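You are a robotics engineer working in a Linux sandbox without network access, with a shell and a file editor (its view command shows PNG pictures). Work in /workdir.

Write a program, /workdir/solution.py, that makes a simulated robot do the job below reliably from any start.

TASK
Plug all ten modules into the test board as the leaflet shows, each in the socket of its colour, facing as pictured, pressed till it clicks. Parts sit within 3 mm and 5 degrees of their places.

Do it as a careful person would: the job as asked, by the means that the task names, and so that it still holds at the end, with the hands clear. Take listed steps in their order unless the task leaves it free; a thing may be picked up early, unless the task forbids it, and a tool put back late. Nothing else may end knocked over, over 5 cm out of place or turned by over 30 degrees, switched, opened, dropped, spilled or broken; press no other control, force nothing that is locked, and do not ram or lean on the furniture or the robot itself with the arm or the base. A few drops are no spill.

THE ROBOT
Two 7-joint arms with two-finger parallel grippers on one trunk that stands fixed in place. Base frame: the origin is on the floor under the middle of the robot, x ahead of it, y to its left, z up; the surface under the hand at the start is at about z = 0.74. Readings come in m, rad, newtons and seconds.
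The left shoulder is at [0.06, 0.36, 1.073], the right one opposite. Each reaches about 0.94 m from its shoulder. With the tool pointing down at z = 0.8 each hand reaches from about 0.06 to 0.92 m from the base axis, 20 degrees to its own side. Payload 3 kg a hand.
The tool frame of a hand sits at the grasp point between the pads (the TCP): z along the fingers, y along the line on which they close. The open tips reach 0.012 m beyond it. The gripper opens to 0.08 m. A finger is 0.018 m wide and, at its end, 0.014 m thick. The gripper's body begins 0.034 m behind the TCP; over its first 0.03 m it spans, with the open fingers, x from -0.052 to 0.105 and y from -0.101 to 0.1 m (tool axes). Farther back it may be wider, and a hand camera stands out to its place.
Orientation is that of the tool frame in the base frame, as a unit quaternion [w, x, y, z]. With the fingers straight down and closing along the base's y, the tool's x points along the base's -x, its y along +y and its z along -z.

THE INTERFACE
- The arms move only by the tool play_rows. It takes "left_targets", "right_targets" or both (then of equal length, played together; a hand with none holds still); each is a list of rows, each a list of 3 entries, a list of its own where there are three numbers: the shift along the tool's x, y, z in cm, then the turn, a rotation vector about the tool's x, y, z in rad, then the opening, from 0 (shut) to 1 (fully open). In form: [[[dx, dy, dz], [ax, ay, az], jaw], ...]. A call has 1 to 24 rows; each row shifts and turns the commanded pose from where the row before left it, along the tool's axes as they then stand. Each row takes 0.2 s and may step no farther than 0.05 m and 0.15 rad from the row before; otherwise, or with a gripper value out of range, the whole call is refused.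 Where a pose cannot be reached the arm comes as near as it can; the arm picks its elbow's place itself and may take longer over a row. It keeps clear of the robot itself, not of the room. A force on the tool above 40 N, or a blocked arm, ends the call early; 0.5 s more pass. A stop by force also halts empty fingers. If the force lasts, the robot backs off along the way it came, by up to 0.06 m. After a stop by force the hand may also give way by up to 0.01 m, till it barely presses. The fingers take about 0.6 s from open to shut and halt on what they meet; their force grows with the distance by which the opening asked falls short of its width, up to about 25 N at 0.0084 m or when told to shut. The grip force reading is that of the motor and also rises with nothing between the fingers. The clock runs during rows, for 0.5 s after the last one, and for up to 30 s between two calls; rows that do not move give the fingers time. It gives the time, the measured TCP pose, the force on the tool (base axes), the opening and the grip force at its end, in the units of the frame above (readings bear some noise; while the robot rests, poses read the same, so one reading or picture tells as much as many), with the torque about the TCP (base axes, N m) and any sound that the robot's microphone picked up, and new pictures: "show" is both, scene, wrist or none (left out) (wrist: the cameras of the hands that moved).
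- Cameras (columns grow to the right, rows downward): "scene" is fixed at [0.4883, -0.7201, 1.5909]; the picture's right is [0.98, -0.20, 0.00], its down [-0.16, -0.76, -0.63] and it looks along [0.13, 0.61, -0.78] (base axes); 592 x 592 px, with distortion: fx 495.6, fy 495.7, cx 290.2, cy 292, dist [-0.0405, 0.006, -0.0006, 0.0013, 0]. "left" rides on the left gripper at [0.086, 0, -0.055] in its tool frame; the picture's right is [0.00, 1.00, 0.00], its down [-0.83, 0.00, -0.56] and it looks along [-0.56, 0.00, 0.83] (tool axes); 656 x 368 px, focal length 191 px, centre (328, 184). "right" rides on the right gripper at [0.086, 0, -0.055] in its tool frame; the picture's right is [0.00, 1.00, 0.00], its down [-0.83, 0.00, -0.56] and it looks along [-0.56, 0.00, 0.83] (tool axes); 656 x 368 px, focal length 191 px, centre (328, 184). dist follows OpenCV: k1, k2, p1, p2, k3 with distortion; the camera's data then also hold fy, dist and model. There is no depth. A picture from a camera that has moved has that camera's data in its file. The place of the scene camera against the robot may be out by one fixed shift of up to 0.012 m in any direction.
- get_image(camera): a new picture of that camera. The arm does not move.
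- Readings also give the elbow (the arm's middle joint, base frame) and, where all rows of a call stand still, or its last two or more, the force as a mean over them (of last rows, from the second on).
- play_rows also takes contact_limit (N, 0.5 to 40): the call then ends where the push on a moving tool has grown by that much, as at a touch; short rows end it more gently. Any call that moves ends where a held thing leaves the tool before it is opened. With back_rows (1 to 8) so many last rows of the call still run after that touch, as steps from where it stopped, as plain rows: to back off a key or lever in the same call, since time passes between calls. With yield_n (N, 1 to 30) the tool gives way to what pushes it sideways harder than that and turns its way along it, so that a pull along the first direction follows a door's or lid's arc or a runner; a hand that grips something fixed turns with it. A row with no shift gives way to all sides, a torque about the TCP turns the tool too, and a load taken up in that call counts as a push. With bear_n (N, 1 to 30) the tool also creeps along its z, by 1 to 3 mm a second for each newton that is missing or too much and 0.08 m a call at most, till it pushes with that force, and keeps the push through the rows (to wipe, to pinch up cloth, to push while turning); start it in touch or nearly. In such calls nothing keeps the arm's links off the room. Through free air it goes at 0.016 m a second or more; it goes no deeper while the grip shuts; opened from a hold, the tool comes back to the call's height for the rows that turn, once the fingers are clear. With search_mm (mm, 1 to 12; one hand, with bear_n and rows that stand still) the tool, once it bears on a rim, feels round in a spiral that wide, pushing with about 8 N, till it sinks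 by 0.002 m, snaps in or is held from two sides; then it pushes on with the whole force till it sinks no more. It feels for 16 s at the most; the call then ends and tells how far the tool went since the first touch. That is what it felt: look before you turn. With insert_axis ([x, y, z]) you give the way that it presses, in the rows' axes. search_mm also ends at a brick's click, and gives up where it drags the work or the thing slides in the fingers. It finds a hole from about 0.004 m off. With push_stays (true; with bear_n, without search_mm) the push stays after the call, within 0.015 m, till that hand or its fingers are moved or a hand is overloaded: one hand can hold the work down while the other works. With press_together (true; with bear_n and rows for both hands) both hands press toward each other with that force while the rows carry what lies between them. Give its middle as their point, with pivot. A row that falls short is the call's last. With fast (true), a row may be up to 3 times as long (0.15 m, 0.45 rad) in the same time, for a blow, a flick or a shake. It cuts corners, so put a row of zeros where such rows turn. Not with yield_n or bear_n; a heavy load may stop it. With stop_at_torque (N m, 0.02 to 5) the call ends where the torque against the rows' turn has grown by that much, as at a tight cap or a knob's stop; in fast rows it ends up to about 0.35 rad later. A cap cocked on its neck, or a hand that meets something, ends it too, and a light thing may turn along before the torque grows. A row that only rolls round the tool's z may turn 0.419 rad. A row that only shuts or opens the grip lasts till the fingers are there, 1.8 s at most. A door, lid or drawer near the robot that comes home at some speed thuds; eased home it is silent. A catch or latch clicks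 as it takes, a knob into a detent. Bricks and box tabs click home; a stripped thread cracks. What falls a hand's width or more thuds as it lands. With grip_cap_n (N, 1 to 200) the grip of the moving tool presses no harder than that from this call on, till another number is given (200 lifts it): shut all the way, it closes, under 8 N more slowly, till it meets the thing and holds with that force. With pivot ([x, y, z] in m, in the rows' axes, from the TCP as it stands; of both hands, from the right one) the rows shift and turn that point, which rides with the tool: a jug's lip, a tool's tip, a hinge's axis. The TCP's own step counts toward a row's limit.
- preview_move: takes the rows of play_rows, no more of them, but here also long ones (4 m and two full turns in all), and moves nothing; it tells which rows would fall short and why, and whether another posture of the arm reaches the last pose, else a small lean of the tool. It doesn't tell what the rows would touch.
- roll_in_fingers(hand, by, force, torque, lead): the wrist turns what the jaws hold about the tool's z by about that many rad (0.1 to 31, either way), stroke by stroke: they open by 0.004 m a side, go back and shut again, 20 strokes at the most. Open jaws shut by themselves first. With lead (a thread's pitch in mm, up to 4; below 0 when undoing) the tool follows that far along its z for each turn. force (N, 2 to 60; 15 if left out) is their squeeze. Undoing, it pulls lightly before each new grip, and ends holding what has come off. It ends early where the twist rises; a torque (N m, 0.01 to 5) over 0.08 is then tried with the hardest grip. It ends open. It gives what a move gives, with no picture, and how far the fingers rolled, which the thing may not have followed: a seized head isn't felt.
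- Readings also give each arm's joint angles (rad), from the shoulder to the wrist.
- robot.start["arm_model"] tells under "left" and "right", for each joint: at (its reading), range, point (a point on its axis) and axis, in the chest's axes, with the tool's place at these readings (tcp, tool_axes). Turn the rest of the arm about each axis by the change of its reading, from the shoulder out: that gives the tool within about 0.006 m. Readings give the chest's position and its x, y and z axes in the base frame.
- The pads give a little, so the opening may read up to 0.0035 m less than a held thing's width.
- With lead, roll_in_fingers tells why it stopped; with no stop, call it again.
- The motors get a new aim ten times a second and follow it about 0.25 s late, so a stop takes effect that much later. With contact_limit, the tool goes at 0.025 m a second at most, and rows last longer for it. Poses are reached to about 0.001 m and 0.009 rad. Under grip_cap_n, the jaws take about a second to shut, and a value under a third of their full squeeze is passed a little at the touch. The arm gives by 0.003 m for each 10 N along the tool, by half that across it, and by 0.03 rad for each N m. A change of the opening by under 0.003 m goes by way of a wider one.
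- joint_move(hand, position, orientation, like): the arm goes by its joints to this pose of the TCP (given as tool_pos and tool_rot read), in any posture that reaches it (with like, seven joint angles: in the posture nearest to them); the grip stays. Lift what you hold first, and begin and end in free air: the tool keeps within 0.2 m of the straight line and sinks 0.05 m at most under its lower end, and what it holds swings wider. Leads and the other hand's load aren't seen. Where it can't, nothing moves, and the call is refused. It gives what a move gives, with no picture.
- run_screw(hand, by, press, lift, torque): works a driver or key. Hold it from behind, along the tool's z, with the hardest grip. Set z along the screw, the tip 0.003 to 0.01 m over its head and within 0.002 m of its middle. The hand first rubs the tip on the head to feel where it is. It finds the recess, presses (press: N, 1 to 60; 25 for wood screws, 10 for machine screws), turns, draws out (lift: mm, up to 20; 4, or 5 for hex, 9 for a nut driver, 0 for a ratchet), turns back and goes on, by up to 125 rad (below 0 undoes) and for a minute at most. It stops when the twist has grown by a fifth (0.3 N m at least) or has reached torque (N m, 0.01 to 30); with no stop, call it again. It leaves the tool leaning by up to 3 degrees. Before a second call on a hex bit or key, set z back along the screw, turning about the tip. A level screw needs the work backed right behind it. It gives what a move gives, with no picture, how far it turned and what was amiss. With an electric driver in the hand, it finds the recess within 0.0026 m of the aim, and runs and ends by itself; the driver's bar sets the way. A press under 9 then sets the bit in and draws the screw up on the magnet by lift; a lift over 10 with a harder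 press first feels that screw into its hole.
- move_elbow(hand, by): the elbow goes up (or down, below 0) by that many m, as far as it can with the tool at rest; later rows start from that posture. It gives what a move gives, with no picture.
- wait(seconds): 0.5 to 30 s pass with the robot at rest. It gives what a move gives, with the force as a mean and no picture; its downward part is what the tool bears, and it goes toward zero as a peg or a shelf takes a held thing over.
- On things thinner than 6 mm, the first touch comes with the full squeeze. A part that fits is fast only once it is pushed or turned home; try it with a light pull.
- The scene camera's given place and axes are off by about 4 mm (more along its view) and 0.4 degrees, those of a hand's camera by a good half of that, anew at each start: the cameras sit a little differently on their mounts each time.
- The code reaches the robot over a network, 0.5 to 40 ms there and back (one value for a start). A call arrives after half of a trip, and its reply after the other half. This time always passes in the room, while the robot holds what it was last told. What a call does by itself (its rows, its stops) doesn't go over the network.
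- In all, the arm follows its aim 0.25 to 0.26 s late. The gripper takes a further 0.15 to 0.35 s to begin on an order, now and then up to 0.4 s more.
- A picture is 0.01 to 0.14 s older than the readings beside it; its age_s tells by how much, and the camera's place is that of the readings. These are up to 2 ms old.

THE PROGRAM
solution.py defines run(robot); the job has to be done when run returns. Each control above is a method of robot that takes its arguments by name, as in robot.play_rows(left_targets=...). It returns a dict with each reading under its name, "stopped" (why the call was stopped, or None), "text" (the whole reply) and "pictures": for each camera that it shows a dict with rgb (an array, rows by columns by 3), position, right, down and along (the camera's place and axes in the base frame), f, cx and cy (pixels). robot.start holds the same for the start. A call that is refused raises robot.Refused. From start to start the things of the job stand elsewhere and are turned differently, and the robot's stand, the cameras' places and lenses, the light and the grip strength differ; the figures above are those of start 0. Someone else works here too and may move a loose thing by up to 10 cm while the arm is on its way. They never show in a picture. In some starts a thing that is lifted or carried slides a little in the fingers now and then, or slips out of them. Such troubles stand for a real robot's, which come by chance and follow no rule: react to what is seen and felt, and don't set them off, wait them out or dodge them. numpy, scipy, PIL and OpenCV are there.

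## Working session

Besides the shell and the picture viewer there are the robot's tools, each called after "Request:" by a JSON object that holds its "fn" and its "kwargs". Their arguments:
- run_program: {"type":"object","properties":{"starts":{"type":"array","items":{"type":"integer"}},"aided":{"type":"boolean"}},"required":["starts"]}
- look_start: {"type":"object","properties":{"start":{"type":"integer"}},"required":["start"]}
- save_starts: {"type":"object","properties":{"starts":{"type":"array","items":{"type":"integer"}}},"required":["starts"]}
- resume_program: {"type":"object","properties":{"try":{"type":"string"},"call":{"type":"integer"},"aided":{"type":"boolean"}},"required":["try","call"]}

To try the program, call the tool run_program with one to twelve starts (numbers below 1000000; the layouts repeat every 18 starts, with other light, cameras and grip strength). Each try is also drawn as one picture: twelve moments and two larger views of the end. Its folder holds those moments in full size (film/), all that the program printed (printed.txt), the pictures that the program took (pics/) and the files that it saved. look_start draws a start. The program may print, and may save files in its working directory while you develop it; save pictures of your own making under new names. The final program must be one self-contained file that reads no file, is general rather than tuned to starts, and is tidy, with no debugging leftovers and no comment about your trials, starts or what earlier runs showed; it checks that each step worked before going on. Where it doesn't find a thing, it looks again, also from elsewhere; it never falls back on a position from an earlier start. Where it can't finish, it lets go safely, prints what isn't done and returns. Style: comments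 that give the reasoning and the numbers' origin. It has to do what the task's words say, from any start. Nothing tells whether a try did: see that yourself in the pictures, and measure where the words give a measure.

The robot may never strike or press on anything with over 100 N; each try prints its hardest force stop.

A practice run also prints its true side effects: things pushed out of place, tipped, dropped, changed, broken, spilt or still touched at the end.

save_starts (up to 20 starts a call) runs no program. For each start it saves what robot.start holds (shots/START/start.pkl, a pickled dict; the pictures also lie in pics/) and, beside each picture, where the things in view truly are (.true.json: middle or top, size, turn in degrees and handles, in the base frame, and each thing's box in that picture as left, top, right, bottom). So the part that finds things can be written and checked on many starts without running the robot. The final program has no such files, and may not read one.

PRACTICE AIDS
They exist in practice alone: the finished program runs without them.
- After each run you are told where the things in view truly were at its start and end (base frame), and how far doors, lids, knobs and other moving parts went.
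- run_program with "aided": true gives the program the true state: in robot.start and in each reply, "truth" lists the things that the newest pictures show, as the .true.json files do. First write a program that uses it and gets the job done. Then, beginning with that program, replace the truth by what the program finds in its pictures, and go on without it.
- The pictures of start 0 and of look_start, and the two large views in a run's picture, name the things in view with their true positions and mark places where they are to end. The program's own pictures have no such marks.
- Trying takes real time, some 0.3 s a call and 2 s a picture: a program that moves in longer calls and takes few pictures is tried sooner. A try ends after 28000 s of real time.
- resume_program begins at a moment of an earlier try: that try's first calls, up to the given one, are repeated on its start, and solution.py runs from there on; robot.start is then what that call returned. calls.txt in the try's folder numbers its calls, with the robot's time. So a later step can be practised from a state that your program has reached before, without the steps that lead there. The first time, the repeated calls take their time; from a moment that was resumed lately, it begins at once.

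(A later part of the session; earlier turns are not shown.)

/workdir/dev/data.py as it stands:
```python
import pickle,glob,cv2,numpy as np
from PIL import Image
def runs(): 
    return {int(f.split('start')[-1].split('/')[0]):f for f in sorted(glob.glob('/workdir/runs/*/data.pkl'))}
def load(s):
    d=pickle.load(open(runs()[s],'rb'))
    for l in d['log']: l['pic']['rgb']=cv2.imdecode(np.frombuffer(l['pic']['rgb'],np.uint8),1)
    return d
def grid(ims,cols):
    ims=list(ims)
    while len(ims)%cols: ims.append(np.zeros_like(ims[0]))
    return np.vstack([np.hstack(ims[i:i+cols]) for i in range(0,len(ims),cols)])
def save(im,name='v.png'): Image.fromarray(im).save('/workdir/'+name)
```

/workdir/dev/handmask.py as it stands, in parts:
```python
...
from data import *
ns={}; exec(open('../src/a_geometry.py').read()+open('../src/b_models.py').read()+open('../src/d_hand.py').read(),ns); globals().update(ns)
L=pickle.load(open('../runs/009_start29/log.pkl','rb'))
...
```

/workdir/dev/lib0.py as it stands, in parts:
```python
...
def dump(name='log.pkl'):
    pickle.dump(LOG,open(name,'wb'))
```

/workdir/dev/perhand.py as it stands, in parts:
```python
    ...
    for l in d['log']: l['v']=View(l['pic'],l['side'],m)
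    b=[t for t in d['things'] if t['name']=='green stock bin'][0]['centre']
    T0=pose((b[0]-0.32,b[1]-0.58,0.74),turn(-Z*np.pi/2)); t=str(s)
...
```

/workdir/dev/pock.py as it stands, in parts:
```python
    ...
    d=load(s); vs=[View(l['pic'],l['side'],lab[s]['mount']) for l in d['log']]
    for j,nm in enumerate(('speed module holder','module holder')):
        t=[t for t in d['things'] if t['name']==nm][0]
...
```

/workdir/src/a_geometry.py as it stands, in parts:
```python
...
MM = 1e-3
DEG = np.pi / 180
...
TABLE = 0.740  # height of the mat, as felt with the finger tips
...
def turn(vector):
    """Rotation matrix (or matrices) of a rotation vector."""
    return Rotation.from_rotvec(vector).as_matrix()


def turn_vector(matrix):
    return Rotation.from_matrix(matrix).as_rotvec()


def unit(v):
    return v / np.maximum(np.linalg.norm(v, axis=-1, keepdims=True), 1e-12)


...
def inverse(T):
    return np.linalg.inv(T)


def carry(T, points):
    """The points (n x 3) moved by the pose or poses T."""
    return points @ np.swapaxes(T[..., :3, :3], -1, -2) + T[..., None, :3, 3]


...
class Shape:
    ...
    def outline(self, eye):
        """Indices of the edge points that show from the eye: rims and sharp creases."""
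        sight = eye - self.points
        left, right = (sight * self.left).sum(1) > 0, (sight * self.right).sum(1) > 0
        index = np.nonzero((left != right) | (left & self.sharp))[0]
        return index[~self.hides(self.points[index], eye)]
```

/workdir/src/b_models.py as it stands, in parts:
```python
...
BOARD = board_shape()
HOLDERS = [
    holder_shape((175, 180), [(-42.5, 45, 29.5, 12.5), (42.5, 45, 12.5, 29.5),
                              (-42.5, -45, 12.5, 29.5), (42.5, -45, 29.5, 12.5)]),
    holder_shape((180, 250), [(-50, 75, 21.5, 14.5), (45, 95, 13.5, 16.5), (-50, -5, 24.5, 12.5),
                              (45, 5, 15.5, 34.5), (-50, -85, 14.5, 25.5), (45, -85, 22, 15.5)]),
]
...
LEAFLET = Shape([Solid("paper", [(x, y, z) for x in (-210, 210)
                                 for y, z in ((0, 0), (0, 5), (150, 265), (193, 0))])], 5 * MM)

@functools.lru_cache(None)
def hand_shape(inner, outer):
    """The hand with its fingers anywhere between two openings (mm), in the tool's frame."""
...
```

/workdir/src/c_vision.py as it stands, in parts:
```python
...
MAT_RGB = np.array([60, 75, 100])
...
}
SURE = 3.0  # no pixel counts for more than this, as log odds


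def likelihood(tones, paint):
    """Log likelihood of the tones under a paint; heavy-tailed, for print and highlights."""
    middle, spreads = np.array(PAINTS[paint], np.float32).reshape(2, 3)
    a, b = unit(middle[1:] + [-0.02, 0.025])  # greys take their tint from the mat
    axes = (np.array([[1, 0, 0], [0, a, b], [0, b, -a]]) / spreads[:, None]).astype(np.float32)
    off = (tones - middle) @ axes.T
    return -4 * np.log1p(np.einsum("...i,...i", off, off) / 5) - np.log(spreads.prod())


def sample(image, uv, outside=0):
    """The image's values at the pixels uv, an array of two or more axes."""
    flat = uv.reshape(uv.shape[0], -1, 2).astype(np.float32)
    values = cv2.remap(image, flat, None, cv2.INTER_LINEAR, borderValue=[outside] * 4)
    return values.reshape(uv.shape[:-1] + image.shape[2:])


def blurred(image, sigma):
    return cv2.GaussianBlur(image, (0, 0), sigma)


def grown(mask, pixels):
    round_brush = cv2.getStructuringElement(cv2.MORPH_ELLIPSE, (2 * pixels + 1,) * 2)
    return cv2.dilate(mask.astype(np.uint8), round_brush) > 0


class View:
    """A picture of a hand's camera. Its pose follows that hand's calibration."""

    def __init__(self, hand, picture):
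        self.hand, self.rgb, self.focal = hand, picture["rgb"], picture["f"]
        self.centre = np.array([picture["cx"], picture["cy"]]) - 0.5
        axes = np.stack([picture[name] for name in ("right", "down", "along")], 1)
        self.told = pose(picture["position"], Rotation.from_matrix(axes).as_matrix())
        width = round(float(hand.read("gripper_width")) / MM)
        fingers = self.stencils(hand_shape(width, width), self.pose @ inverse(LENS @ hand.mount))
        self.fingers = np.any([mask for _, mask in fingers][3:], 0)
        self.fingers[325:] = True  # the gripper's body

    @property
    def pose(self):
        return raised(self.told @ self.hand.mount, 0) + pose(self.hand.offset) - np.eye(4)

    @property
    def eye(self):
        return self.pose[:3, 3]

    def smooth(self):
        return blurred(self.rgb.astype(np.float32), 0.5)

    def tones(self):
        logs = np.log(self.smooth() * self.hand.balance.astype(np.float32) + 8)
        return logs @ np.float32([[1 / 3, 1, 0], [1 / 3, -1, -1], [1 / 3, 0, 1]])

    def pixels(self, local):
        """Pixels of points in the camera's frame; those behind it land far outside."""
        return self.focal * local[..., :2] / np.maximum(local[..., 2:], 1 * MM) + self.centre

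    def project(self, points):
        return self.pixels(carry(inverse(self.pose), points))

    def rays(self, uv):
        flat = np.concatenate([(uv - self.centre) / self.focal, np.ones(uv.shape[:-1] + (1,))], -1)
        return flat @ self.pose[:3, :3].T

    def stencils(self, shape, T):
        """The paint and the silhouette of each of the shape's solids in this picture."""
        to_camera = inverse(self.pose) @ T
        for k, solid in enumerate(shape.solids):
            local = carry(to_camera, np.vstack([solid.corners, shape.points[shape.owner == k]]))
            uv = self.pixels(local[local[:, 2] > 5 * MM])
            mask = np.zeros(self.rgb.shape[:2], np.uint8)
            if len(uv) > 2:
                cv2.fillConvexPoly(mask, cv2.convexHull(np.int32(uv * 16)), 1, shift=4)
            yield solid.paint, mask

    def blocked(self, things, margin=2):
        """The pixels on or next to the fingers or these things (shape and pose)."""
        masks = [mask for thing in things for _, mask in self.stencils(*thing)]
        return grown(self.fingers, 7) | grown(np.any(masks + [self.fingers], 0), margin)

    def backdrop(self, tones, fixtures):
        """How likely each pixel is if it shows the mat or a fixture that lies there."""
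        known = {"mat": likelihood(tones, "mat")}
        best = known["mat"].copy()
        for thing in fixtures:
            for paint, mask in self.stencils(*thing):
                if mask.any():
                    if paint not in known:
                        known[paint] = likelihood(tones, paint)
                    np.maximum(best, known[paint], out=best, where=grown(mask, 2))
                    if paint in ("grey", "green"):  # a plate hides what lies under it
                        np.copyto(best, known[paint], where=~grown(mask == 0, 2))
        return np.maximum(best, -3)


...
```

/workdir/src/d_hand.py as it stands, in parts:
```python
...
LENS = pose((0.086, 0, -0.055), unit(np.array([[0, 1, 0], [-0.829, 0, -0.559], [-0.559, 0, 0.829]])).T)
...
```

```bash
cd /workdir; python3 - <<'E'
s=open('src/c_vision.py').read()
s=s[:s.index('class View:')]
s+='''class View:
    """A picture of a hand's camera. Its pose follows that hand's calibration."""

    def __init__(self, hand, picture):
        self.hand, self.rgb, self.focal = hand, picture["rgb"], picture["f"]
        self.centre = np.array([picture["cx"], picture["cy"]]) - 0.5
        axes = np.stack([picture[name] for name in ("right", "down", "along")], 1)
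        self.told = pose(picture["position"], Rotation.from_matrix(axes).as_matrix())
        self.width = round(float(hand.read("gripper_width")) / MM)

    @property
    def pose(self):
        return pose(self.hand.offset) @ self.told @ self.hand.mount

    @property
    def tool(self):
        return pose(self.hand.offset) @ self.told @ inverse(LENS)

    @property
    def eye(self):
        return self.pose[:3, 3]

    def pixels(self, local):
        """Pixels of points in the camera's frame; those behind it land far outside."""
        return self.focal * local[..., :2] / np.maximum(local[..., 2:], 1 * MM) + self.centre

    def project(self, points):
        return self.pixels(carry(inverse(self.pose), points))

    def stencil(self, solids, T):
        """The pixels that these solids cover at the pose T."""
        mask = np.zeros(self.rgb.shape[:2], np.uint8)
        to_camera = inverse(self.pose) @ T
        for solid in solids:
            local = carry(to_camera, solid.corners)
            front = local[:, 2] > 5 * MM
            a, b = local[front, None], local[~front]  # what lies behind the lens is cut off
            cuts = a + (b - a) * (5 * MM - a[..., 2:]) / (b - a)[..., 2:]
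            if front.any():
                uv = self.pixels(np.vstack([local[front], cuts.reshape(-1, 3)]))
                cv2.fillConvexPoly(mask, cv2.convexHull(np.int32(uv * 16)), 1, shift=4)
        return mask > 0


class Sight:
    """A view read against what is known: fixtures lie behind, other things blank out pixels.

    Both are given as pairs of shape and pose.
    """

    def __init__(self, view, fixtures=(), others=(), margin=7):
        self.view, self.fixtures = view, fixtures
        self.image = blurred(view.rgb.astype(np.float32), 0.5)
        blank = grown(view.stencil(hand_shape(view.width, view.width).solids[3:], view.tool), margin)
        blank[322:] = blank[[0, 1]] = blank[:, [0, 1, -2, -1]] = True  # the gripper's body, the rim
        for shape, T in others:
            blank |= grown(view.stencil(shape.solids, T), 2)
        self.shown = np.float32(~blank)
        self.likelihood = functools.lru_cache(None)(functools.partial(likelihood, self.tones()))

    def tones(self):
        logs = np.log(self.image * np.float32(self.view.hand.balance) + 8)
        return logs @ np.float32([[1 / 3, 1, 0], [1 / 3, -1, -1], [1 / 3, 0, 1]])

    @functools.cached_property
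    def backdrop(self):
        """How likely each pixel is if it shows the mat or the fixture that lies there."""
        best = self.likelihood("mat")
        for shape, T in self.fixtures:
            for paint in dict.fromkeys(solid.paint for solid in shape.solids):
                mask = self.view.stencil([s for s in shape.solids if s.paint == paint], T)
                if mask.any():
                    best = np.where(grown(mask, 2), np.maximum(best, self.likelihood(paint)), best)
                    if paint in ("grey", "green"):  # a plate hides what lies under it
                        best = np.where(grown(~mask, 2), best, self.likelihood(paint))
        return best

    def odds(self, *paints):
        """Log odds, for each pixel, that it shows one of these paints and not the backdrop."""
        best = np.max([self.likelihood(paint) for paint in paints], 0)
        return np.clip(best - np.maximum(self.backdrop, ODD), -SURE, SURE) * self.shown

    @functools.cached_property
    def grain(self):
        """How sharp an edge each pixel lies on (0 to 1), as cosine and sine of twice its angle."""
        tones = self.tones()
        gx, gy = (cv2.Sobel(tones, -1, *d, scale=1 / 8) for d in ((1, 0), (0, 1)))
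        xx, xy, yy = ((a * b).sum(-1) for a, b in ((gx, gx), (gx, gy), (gy, gy)))
        return np.stack([yy - xx, -2 * xy], -1) * (self.shown / (xx + yy + 0.08 ** 2))[..., None]


# --------------------------------------------------------------- edge fitting

def edge_offsets(sight, shape, T, reach):
    """Looks for a picture edge within reach (pixels) across each visible edge point.

    Gives the points' indices, their normals in the picture, the offsets and their weights.
    """
    view = sight.view
    index = shape.outline((inverse(T) @ view.pose)[:3, 3])
    index = index[sample(sight.shown, view.project(carry(T, shape.points[index]))) > 0.99]
    points = carry(T, shape.points[index])
    uv = view.project(points)
    along = unit(view.project(points + 0.1 * MM * shape.tangents[index] @ T[:3, :3].T) - uv)
    across = along[:, ::-1] * [1, -1]
    steps = np.arange(-reach - 1, reach + 1.01, 0.5)
    lines = uv[:, None] + across[:, None] * steps[:, None]
    profile = np.mean([sample(sight.image, lines + a * along[:, None], cv2.INTER_CUBIC)
                       for a in (-1, 0, 1)], 0)
    slope = np.linalg.norm(profile[:, 2:] - profile[:, :-2], axis=2)
    before, here, after, steps = slope[:, :-2], slope[:, 1:-1], slope[:, 2:], steps[2:-2]
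    peaks = here * (here > before) * (here >= after)
    k = np.argmax(peaks * np.exp(-0.5 * (steps / (0.6 * reach)) ** 2), 1)
    before, here, after = (a[np.arange(len(k)), k] for a in (before, peaks, after))
    offset = steps[k] + 0.25 * (before - after) / np.minimum(before - 2 * here + after, -1e-6)
    contrast = here / (profile.mean((1, 2)) + 30)
    return index, across, np.where(here > 0, offset, 0), contrast ** 2 / (contrast ** 2 + 0.15 ** 2)


FLAT, FREE = (1, 1, 0, 0, 0, 1), (1, 1, 1, 1, 1, 1)  # shifts along and turns about x, y, z


def fit_edges(sights, shape, T, freedom, reaches=(3, 2, 1.5), hands=()):
    """Moves T till the shape's edges lie on those in the pictures (robust Gauss-Newton).

    With hands, their cameras' mounts and their offsets are fitted too.
    """
    prior = np.r_[np.repeat([10 * MM, 0.2], 3) * freedom,
                  np.tile(np.repeat([3 * MM, 0.01, 0.4 * MM], 3), len(hands))]
    for reach in reaches:
        rows = []
        for sight in sights:
            view = sight.view
            index, across, offset, weight = edge_offsets(sight, shape, T, reach)
            to_camera = inverse(view.pose) @ T
            local = carry(to_camera, shape.points[index])
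            depth = local[:, 2:]
            pull = np.c_[across, -(across * local[:, :2] / depth).sum(1)] * view.focal / depth
            own = pull @ to_camera[:3, :3]
            camera = -np.c_[pull, np.cross(local, pull), pull @ view.pose[:3, :3].T]
            rows.append(np.hstack([own, np.cross(shape.points[index], own)]
                                  + [camera * (hand is view.hand) for hand in hands]
                                  + [np.c_[offset, weight]]))
        rows = np.vstack(rows)
        A, offset, weight = rows[:, :-2] * prior, rows[:, -2], rows[:, -1]
        x = np.zeros(len(prior))
        for _ in range(6):
            w = weight / (1 + ((offset - A @ x) / (reach / 4)) ** 2)
            x = np.linalg.solve(A.T @ (A * w[:, None]) + np.eye(len(x)), A.T @ (w * offset))
        x = (x * prior).reshape(-1, 3)
        T = T @ pose(x[0], turn(x[1]))
        for hand, (shift, twist, offset) in zip(hands, x[2:].reshape(-1, 3, 3)):
            hand.mount, hand.offset = hand.mount @ pose(shift, turn(twist)), hand.offset + offset
    return T


def edge_support(sights, shape, T):
    """From 0 to 1, how well the pictures show the shape's edges at this pose."""
    _, _, offset, weight = map(np.concatenate, zip(*(edge_offsets(s, shape, T, 2) for s in sights)))
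    return (weight * np.exp(-0.5 * (offset / 0.6) ** 2)).sum() / (len(weight) + 1)


# ------------------------------------------------------- finding the fixtures

CELL = 4 * MM
GRID = np.stack(np.meshgrid(np.arange(0.2, 1.1, CELL), np.arange(-0.72, 0.72, CELL), [TABLE],
                            indexing="ij"), -1)[:, :, 0]


def from_above(sights, images, height):
    """The sights' images laid on the grid at that height and averaged; near views count most."""
    points, total, weights = GRID + height * Z, 0, 0.05
    for sight, image in zip(sights, images):
        uv = sight.view.project(points)
        nearness = (0.25 / np.linalg.norm(points - sight.view.eye, axis=-1)) ** 3
        weight = sample(sight.shown, uv) * nearness
        total, weights = total + sample(image, uv) * weight, weights + weight
    return np.float32(total / weights)


def in_rectangle(points, T, xs, ys):
    """Whether points lie over a rectangle that is given in mm in the frame T."""
    x, y, _ = np.moveaxis(carry(inverse(T), points), -1, 0) / MM
    return (xs[0] < x) & (x < xs[1]) & (ys[0] < y) & (y < ys[1])


def best_placing(scores, pattern, yaws):
    """The pose on the table at which a pattern of weighted rectangles gathers the most score."""
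    steps = np.arange(-70, 71) * CELL
    cells = np.stack(np.meshgrid(steps, steps, [0], indexing="ij"), -1)[:, :, 0]
    found = []
    for yaw in yaws:
        R = turn(yaw * Z)
        kernel = sum(weight * in_rectangle(cells, pose(rotation=R), xs, ys) for weight, xs, ys in pattern)
        sums = cv2.filter2D(scores, -1, np.float32(kernel), borderType=cv2.BORDER_CONSTANT)
        found.append((sums.max(), pose(GRID.reshape(-1, 3)[sums.argmax()], R)))
    return max(found, key=lambda pair: pair[0])[1]


def find_plate(sights, scores, shape, solid):
    """The pose of a flat shape, from a map of the paint of one of its solids."""
    w, d = solid.corners.max(0)[:2] / MM
    pattern = [(2, (-w, w), (-d, d)), (-1, (-w - 12, w + 12), (-d - 12, d + 12))]
    rough = best_placing(scores, pattern, np.arange(0, 180, 3) * DEG)
    quarters = range(4) if abs(w - d) < 5 else (0, 2)
    fits = [fit_edges(sights, shape, rough @ pose(rotation=turn(Z * k * np.pi / 2)), FLAT, (6, 4, 3, 2))
            for k in quarters]
    return max(fits, key=lambda T: edge_support(sights, shape, T))


def find_leaflet(sights):
    """The leaflet's pose, by its lower edge: paper behind it, mat before it and to its sides."""
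    paper = from_above(sights, [np.clip(ODD + 5 - s.backdrop, -SURE, SURE) for s in sights], 0)
    pattern = [(2, (-215, 215), (0, 24)), (-1, (-255, 255), (-24, 24))]
    rough = best_placing(paper, pattern, np.arange(-130, -50, 1.5) * DEG)
    return fit_edges(sights, LEAFLET, rough, FLAT, (8, 6, 4, 3, 2))


def find_mat(sights):
    """The grid's cells within the mat's outline."""
    blue = from_above(sights, [s.likelihood("mat") - ODD - 4 for s in sights], 0) > 0.5
    labels, _ = ndimage.label(ndimage.binary_opening(blue, iterations=3))
    cells = np.argwhere(labels == 1 + np.bincount(labels.ravel(), minlength=2)[1:].argmax())
    mask = np.zeros(blue.shape, np.uint8)
    return cv2.fillConvexPoly(mask, cv2.convexHull(np.int32(cells[:, ::-1])), 1) > 0
'''
s=s.replace('''SURE = 3.0  # no pixel counts for more than this, as log odds
''','''SURE = 3.0  # no pixel counts for more than this, as log odds
ODD = -1.5  # log likelihood of a colour that belongs to nothing known
''')
s=s.replace('''def sample(image, uv, outside=0):
    """The image's values at the pixels uv, an array of two or more axes."""
    flat = uv.reshape(uv.shape[0], -1, 2).astype(np.float32)
    values = cv2.remap(image, flat, None, cv2.INTER_LINEAR, borderValue=[outside] * 4)
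    return values.reshape(uv.shape[:-1] + image.shape[2:])
''','''def sample(image, uv, method=cv2.INTER_LINEAR):
    """The image's values at the pixels uv; zero outside."""
    shape = uv.shape[:-1] + image.shape[2:]
    if not uv.size:
        return np.zeros(shape)
    return cv2.remap(image, np.float32(uv).reshape(len(uv), -1, 2), None, method).reshape(shape)
''').replace("np.log(spreads.prod())","np.log(spreads.prod())")
open('src/c_vision.py','w').write(s)
s=open('src/d_hand.py').read()
a=s.index('LENS ='); b=s.index('\n',a)+1
lens=s[a:b]; open('src/d_hand.py','w').write(s[:a]+s[b:])
s=open('src/b_models.py').read()
s=s.replace('@functools.lru_cache(None)\ndef hand_shape','# The hand camera in the tool\'s frame; its axes are the picture\'s right, down and along.\nLENS = pose((0.086, 0, -0.055), turn(-34 * DEG * Y) @ turn(90 * DEG * Z))\n\n\n@functools.lru_cache(None)\ndef hand_shape')
open('src/b_models.py','w').write(s)
E
cat > dev/env.py <<'E'
import glob,pickle,time,sys,types,os
os.environ.setdefault('OMP_NUM_THREADS','1'); os.environ.setdefault('OPENBLAS_NUM_THREADS','1')
from data import *
cv2.setNumThreads(1)
open('/tmp/sol_%d.py'%os.getpid(),'w').write(''.join(open(f).read() for f in sorted(glob.glob('/workdir/src/*.py'))))
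exec(compile(open('/tmp/sol_%d.py'%os.getpid()).read(),'/tmp/sol_%d.py'%os.getpid(),'exec'))
np.set_printoptions(suppress=True,linewidth=200)
class FakeHand:
    def __init__(s,side): s.side=side; s.mount=np.eye(4); s.offset=np.zeros(3); s.balance=np.ones(3); s.w=0.08
    def read(s,n): return s.w
def overlay(v,things,T=None,half=None,n=300,gain=1.2):
    shape,T=things[0]
    uv=v.project(carry(T,shape.corners)); c=(uv.min(0)+uv.max(0))/2; h=half or np.ptp(uv,axis=0).max()/2*1.4
    k=n/(2*h); M=np.array([[k,0,n/2-k*c[0]],[0,k,n/2-k*c[1]]])
    im=(np.clip((cv2.warpAffine(v.rgb,M,(n,n),flags=cv2.INTER_CUBIC)/255.)**0.7*gain,0,1)*255).astype(np.uint8)
    for shape,T in things:
        i=shape.outline((inverse(T)@v.pose)[:3,3])
        for u in v.project(carry(T,shape.points[i]))@M[:,:2].T+M[:,2]:
            x,y=int(round(u[0])),int(round(u[1]))
            if 0<=x<n and 0<=y<n: im[y:y+1,x:x+2]=(255,40,40)
    return im
def err(A,B):
    e=inverse(A)@B; return (e[:3,3]*1e3).round(1),np.degrees(turn_vector(e[:3,:3])).round(1)
E
cat > dev/tfix.py <<'E'
from env import *
print(LENS.round(3))
out={}; ims=[]
for s in (map(int,sys.argv[1:]) if sys.argv[1:] else runs()):
    t0=time.time(); d=load(s); H={k:FakeHand(k) for k in('left','right')}
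    for l in d['log']: l['v']=View(H[l['side']],l['pic'])
    sv=[l['v'] for l in d['log'] if l['tag']=='survey']
    for h in H.values(): h.balance=MAT_RGB/np.median([v.rgb[:200:4,::4] for v in sv if v.hand is h],(0,1,2))
    S=[Sight(v) for v in sv]
    mat=find_mat(S); leaf=find_leaflet(S)
    free=mat&~in_rectangle(GRID,leaf,(-400,400),(0,400))
    green=from_above(S,[x.odds('green') for x in S],0.016)
    B=find_plate(S,green*free,BOARD,BOARD.solids[1])
    S2=S+[Sight(l['v']) for l in d['log'] if l['tag']=='board']
    B=fit_edges(S2,BOARD,B,FLAT,(8,6,5,4,3,3,2,2,1.5,1.5),list(H.values()))
    leaf=fit_edges(S,LEAFLET,leaf,FLAT)
    grey=from_above(S,[x.odds('grey') for x in S],0.006)
    free&=~in_rectangle(GRID,B,(-122,122),(-82,82)); hs=[]
    for sh in HOLDERS[::-1]:
        T=find_plate(S,np.where(free,grey,-1),sh,sh.solids[0]); hs.append((sh,T)); w,dd=sh.corners.max(0)[:2]/MM; free&=~in_rectangle(GRID,T,(-w,w),(-dd,dd))
    tt={t['name']:pose(t['centre'][:2]+[0.74],turn(Z*t['yaw']*DEG)) for t in d['things']}
    f=lambda A,B:(lambda e:f'{e[0][0]:5.1f} {e[0][1]:5.1f} {e[1][2]:6.1f}')(err(A,B))
    b=tt['green stock bin'][:3,3]; G=GRID[mat]
    print(s,'B',f(pose(b-[0.32,0.58,0],turn(-Z*np.pi/2)),B),'L',f(tt['leaflet']@pose((0,-0.0965,0)),leaf),'H',f(tt['module holder'],hs[0][1]),'|',f(tt['speed module holder'],hs[1][1]),'sup',[round(edge_support(S,*x),2).item() for x in [(BOARD,B),(LEAFLET,leaf)]+hs],'mat',(G.min(0)-B[:3,3])[:2].round(2),(G.max(0)-B[:3,3])[:2].round(2),(H['left'].offset*1e3).round(1),(H['right'].offset*1e3).round(1),round(time.time()-t0),flush=True)
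    out[s]=dict(board=B,leaf=leaf,holders=[hs[1][1],hs[0][1]],mat=mat,hands={k:vars(h) for k,h in H.items()})
    pickle.dump(out[s],open(f'/workdir/dev/cache/fix{s}.pkl','wb'))
E
mkdir -p dev/cache; cd dev; python3 tfix.py 110 112
```

```text
[[ 0.    -0.829 -0.559  0.086]
 [ 1.     0.     0.     0.   ]
 [ 0.    -0.559  0.829 -0.055]
 [ 0.     0.     0.     1.   ]]
110 B  -0.3 -28.4   -0.0 L   0.6   3.7   -0.1 H  -0.2  -0.4   -0.4 |  -1.1   2.6  179.8 sup [0.26, 0.39, 0.56, 0.5] mat [-0.42 -0.7 ] [0.47 0.69] [0.  0.3 3.9] [-0.  -0.3  2.4] 5
112 B  -0.7   0.1    0.0 L  -0.8   4.3   -0.2 H  -0.8  -0.1    0.0 |   0.2   0.1   -0.1 sup [0.57, 0.63, 0.53, 0.53] mat [-0.45 -0.69] [0.34 0.69] [-0.6  0.1  0.4] [ 0.6 -0.1  0.2] 6
```

```bash
cd /workdir/dev; cat > tmap.py <<'E'
from env import *
ims=[]
for s in map(int,sys.argv[1:]):
    d=load(s); H={k:FakeHand(k) for k in('left','right')}
    sv=[View(H[l['side']],l['pic']) for l in d['log'] if l['tag']=='survey']
    for h in H.values(): h.balance=MAT_RGB/np.median([v.rgb[:200:4,::4] for v in sv if v.hand is h],(0,1,2))
    S=[Sight(v) for v in sv]
    m=lambda a:np.repeat(np.clip(128+a*42,0,255).astype(np.uint8)[::-1,::-1,None],3,2)
    ims.append(np.stack([from_above(S,[x.image[...,c].copy() for x in S],0.01) for c in range(3)],-1).astype(np.uint8)[::-1,::-1])
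    ims+=[m(from_above(S,[x.odds('green') for x in S],0.016)),m(from_above(S,[x.odds('grey') for x in S],0.006)),m(from_above(S,[np.clip(ODD+5-x.backdrop,-3,3) for x in S],0)),m(find_mat(S)*2.)]
save(grid(ims,5))
E
python3 tmap.py 110 112 126 121 116
```

```text
(no output)
```

View /workdir/v.png

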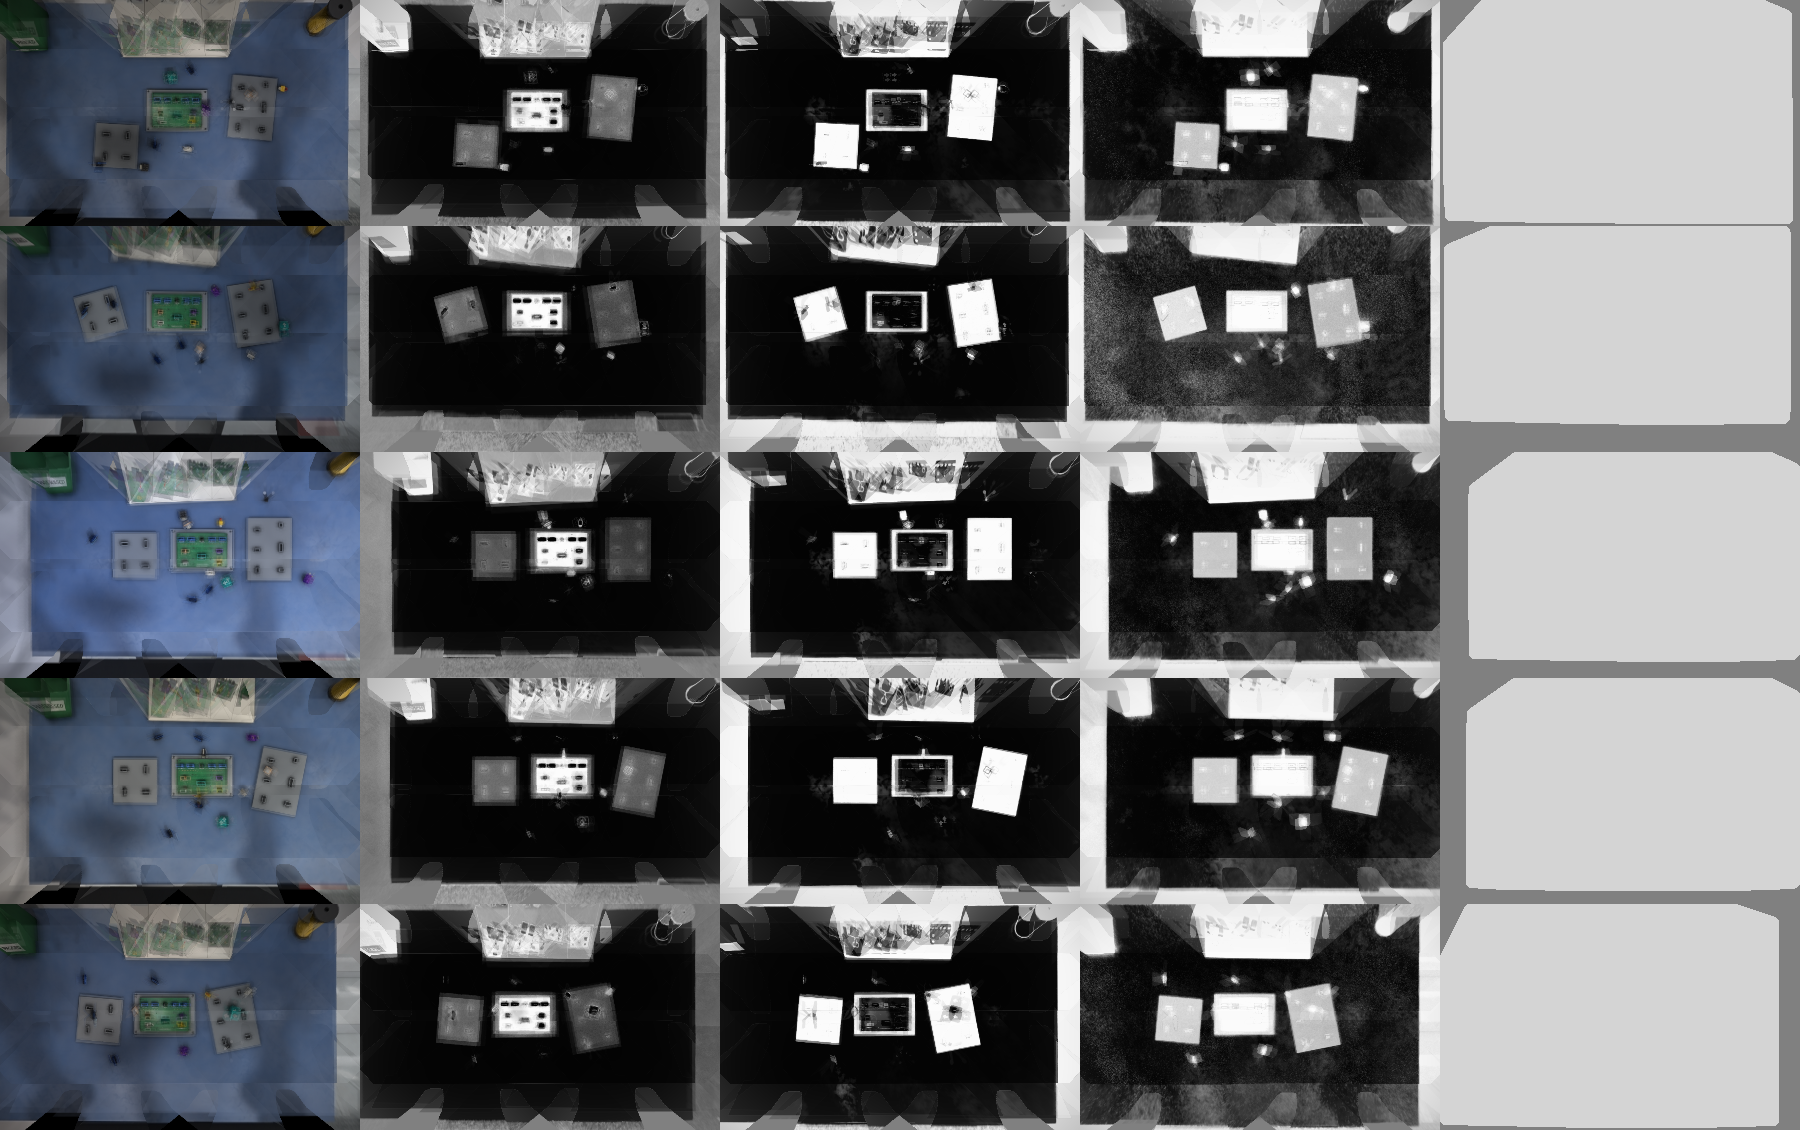

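```bash
cd /workdir/dev; python3 - <<'E'
s=open('tfix.py').read()
s=s.replace("green=from_above(S,[x.odds('green') for x in S],0.016)","green=from_above(S,[np.clip(x.odds('green')-np.maximum(x.odds('grey'),0),0,None) for x in S],0.016)")
s=s.replace("h.balance=MAT_RGB/np.median([v.rgb[:200:4,::4] for v in sv if v.hand is h],(0,1,2))","h.balance=white_balance([v for v in sv if v.hand is h])")
s=s.replace("print(LENS.round(3))\n","")
open('tfix.py','w').write(s)
s=open('../src/c_vision.py').read()
s=s.replace('''def sample(image''','''def white_balance(views):
    """Gains that give the mat, which fills most of these views, its standard colour."""
    logs = np.log(np.reshape([view.rgb[:200:4, ::4] for view in views], (-1, 3)) + 1.0)
    tints = logs - logs.mean(1, keepdims=True)
    mat = np.linalg.norm(tints - np.median(tints, 0), axis=1) < 0.1
    return MAT_RGB / np.exp(np.median(logs[mat].mean(1)) + np.median(tints[mat], 0))


def sample(image''')
open('../src/c_vision.py','w').write(s)
E
(python3 tfix.py 108 109 110 111 112 113 114 116 117 118 119 > /tmp/a.txt &  python3 tfix.py 120 121 122 123 124 125 126 127 133 142 > /tmp/b.txt; wait); cat /tmp/a.txt /tmp/b.txt
```

```text
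108 B  -0.7   0.2   -0.0 L  -2.1   4.3   -0.1 H  -0.7  -0.1   -0.0 |  -1.1  -0.2    0.1 sup [0.66, 0.67, 0.59, 0.62] mat [-0.46 -0.63] [0.39 0.7 ] [-0.6  0.4  1. ] [ 0.6 -0.4  0.2] 5
109 B   0.6  -0.3    0.0 L   0.8   3.3    0.2 H   0.6  -1.0    0.0 |   0.8  -0.9 -180.0 sup [0.58, 0.67, 0.53, 0.54] mat [-0.46 -0.7 ] [0.39 0.61] [-0.1 -0.6 -0.5] [0.1 0.6 0.9] 5
110 B  -0.3   0.4   -0.0 L  -0.5   3.9   -0.2 H  -0.4   0.0   -0.4 |  -1.0   0.1   -0.2 sup [0.65, 0.6, 0.6, 0.6] mat [-0.45 -0.7 ] [0.44 0.69] [-0.5  0.2  0.7] [ 0.5 -0.2  0.2] 5
111 B  -0.6   0.7    0.0 L  -0.6   0.6   -0.0 H  -0.8   0.4    0.3 |  -1.1   0.4  180.0 sup [0.63, 0.46, 0.55, 0.6] mat [-0.46 -0.7 ] [0.44 0.7 ] [ 0.   0.6 -0.1] [-0.  -0.6  0.4] 5
112 B  -0.7   0.1    0.0 L  -0.8   4.3   -0.2 H  -0.8  -0.1    0.0 |   0.2   0.1  179.9 sup [0.57, 0.62, 0.53, 0.53] mat [-0.45 -0.69] [0.34 0.69] [-0.6  0.1  0.4] [ 0.6 -0.1  0.1] 5
113 B   0.3  -0.2   -0.0 L  -0.4   0.3   -0.4 H   0.2  -0.8   -0.0 |  -0.0  -0.2   -0.0 sup [0.62, 0.44, 0.55, 0.6] mat [-0.46 -0.7 ] [0.44 0.66] [-0.  -0.8 -0. ] [0.  0.8 0.4] 5
114 B  -0.3   0.4   -0.0 L  -0.9   2.8   -0.4 H  -0.6  -0.3    0.2 |   0.2   0.1    0.4 sup [0.52, 0.49, 0.48, 0.52] mat [-0.46 -0.69] [0.44 0.66] [-0.3  0.5  0.7] [ 0.3 -0.5 -0.4] 5
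116 B   0.3   0.5   -0.0 L   0.7   0.8    0.2 H   0.2  -0.5   -0.1 |   0.3  -0.3  179.9 sup [0.62, 0.49, 0.59, 0.58] mat [-0.45 -0.7 ] [0.44 0.66] [ 0.   0.5 -0.5] [-0.  -0.5  0.6] 5
117 B   0.3  -0.1   -0.0 L   1.6   3.2    0.4 H  -0.2  -0.4   -0.4 |   0.1  -0.4   -0.0 sup [0.53, 0.6, 0.53, 0.52] mat [-0.45 -0.7 ] [0.39 0.66] [-0.2 -0.5  0.3] [0.2 0.5 0.3] 5
118 B   0.7  -0.2   -0.0 L   2.0   3.3   -0.0 H   1.0  -0.6    0.3 |   0.8  -1.2  179.5 sup [0.62, 0.65, 0.59, 0.59] mat [-0.45 -0.68] [0.39 0.7 ] [ 0.2 -0.6 -0.3] [-0.2  0.6  0.8] 5
119 B  -0.4  -0.4   -0.0 L  -0.3  -0.9    0.5 H  -0.7  -1.4    0.4 |  -1.0  -0.7    0.0 sup [0.59, 0.47, 0.53, 0.61] mat [-0.45 -0.69] [0.44 0.61] [-0.6 -0.3  0.4] [0.6 0.3 0.4] 5
120 B   0.7  -0.4   -0.0 L   0.7   3.7    0.5 H   0.6  -0.5   -0.1 |   0.7  -0.4    0.3 sup [0.65, 0.59, 0.62, 0.59] mat [-0.46 -0.68] [0.44 0.7 ] [-0.  -0.6 -0. ] [0.  0.6 0.5] 5
121 B  -0.1  -0.2   -0.0 L  -0.8   3.2   -0.0 H  -0.5  -1.1   -0.0 |  -0.5  -0.6  180.0 sup [0.63, 0.68, 0.59, 0.61] mat [-0.46 -0.63] [0.39 0.7 ] [-0.7 -0.1  0.2] [0.7 0.1 0.6] 5
122 B   0.7   0.0   -0.0 L  -0.7   4.1   -0.1 H   0.3  -0.1    0.1 |   1.0   0.7 -179.9 sup [0.46, 0.55, 0.42, 0.43] mat [-0.45 -0.69] [0.39 0.69] [ 0.2 -0.7  0.7] [-0.2  0.7  0.4] 5
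123 B   0.4   0.7    0.0 L   1.0   0.9    0.5 H  -0.1  -0.0    0.2 |   1.0   0.2  179.9 sup [0.64, 0.44, 0.6, 0.63] mat [-0.45 -0.63] [0.44 0.7 ] [0.6 0.1 0.3] [-0.6 -0.1  1. ] 5
124 B   0.1   0.9   -0.0 L  -0.3   4.7   -0.5 H   0.3   0.4    0.5 |  -0.3   0.3   -0.4 sup [0.55, 0.59, 0.49, 0.55] mat [-0.46 -0.7 ] [0.44 0.7 ] [0.2 0.8 0.1] [-0.2 -0.8  0.2] 5
125 B  -0.2   0.0   -0.0 L   0.3  -0.2    0.4 H   0.2  -0.3    0.1 |  -0.4  -0.1    0.1 sup [0.61, 0.46, 0.59, 0.57] mat [-0.45 -0.7 ] [0.44 0.66] [-0.6 -0.1 -0.2] [0.6 0.1 0.9] 5
126 B   0.3  -0.1    0.0 L  -0.7   2.4    0.3 H   0.4  -0.4    0.0 |   0.0  -0.5    0.0 sup [0.6, 0.56, 0.58, 0.58] mat [-0.45 -0.63] [0.39 0.69] [ 0.  -0.5  0.1] [-0.   0.5  0.8] 5
127 B   1.1   0.2   -0.0 L   1.2   3.1   -0.0 H   1.4  -0.6   -0.0 |   1.1  -0.1   -0.1 sup [0.47, 0.63, 0.47, 0.47] mat [-0.45 -0.7 ] [0.39 0.61] [ 0.6 -0.4 -0.3] [-0.6  0.4  0.2] 5
133 B   0.4  -0.1   -0.0 L  -0.6   2.7   -0.1 H   0.5  -0.3   -0.5 |   0.1  -0.5   -0.0 sup [0.45, 0.48, 0.45, 0.47] mat [-0.46 -0.63] [0.44 0.7 ] [-0.1 -0.6 -0.1] [0.1 0.6 0.4] 5
142 B  -0.3  -0.0   -0.0 L  -1.2   3.3   -0.6 H  -0.0  -0.5    0.5 |  -0.6  -0.8  179.7 sup [0.63, 0.61, 0.58, 0.57] mat [-0.45 -0.69] [0.44 0.7 ] [-0.8  0.1  0.7] [ 0.8 -0.1  1.2] 6
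```

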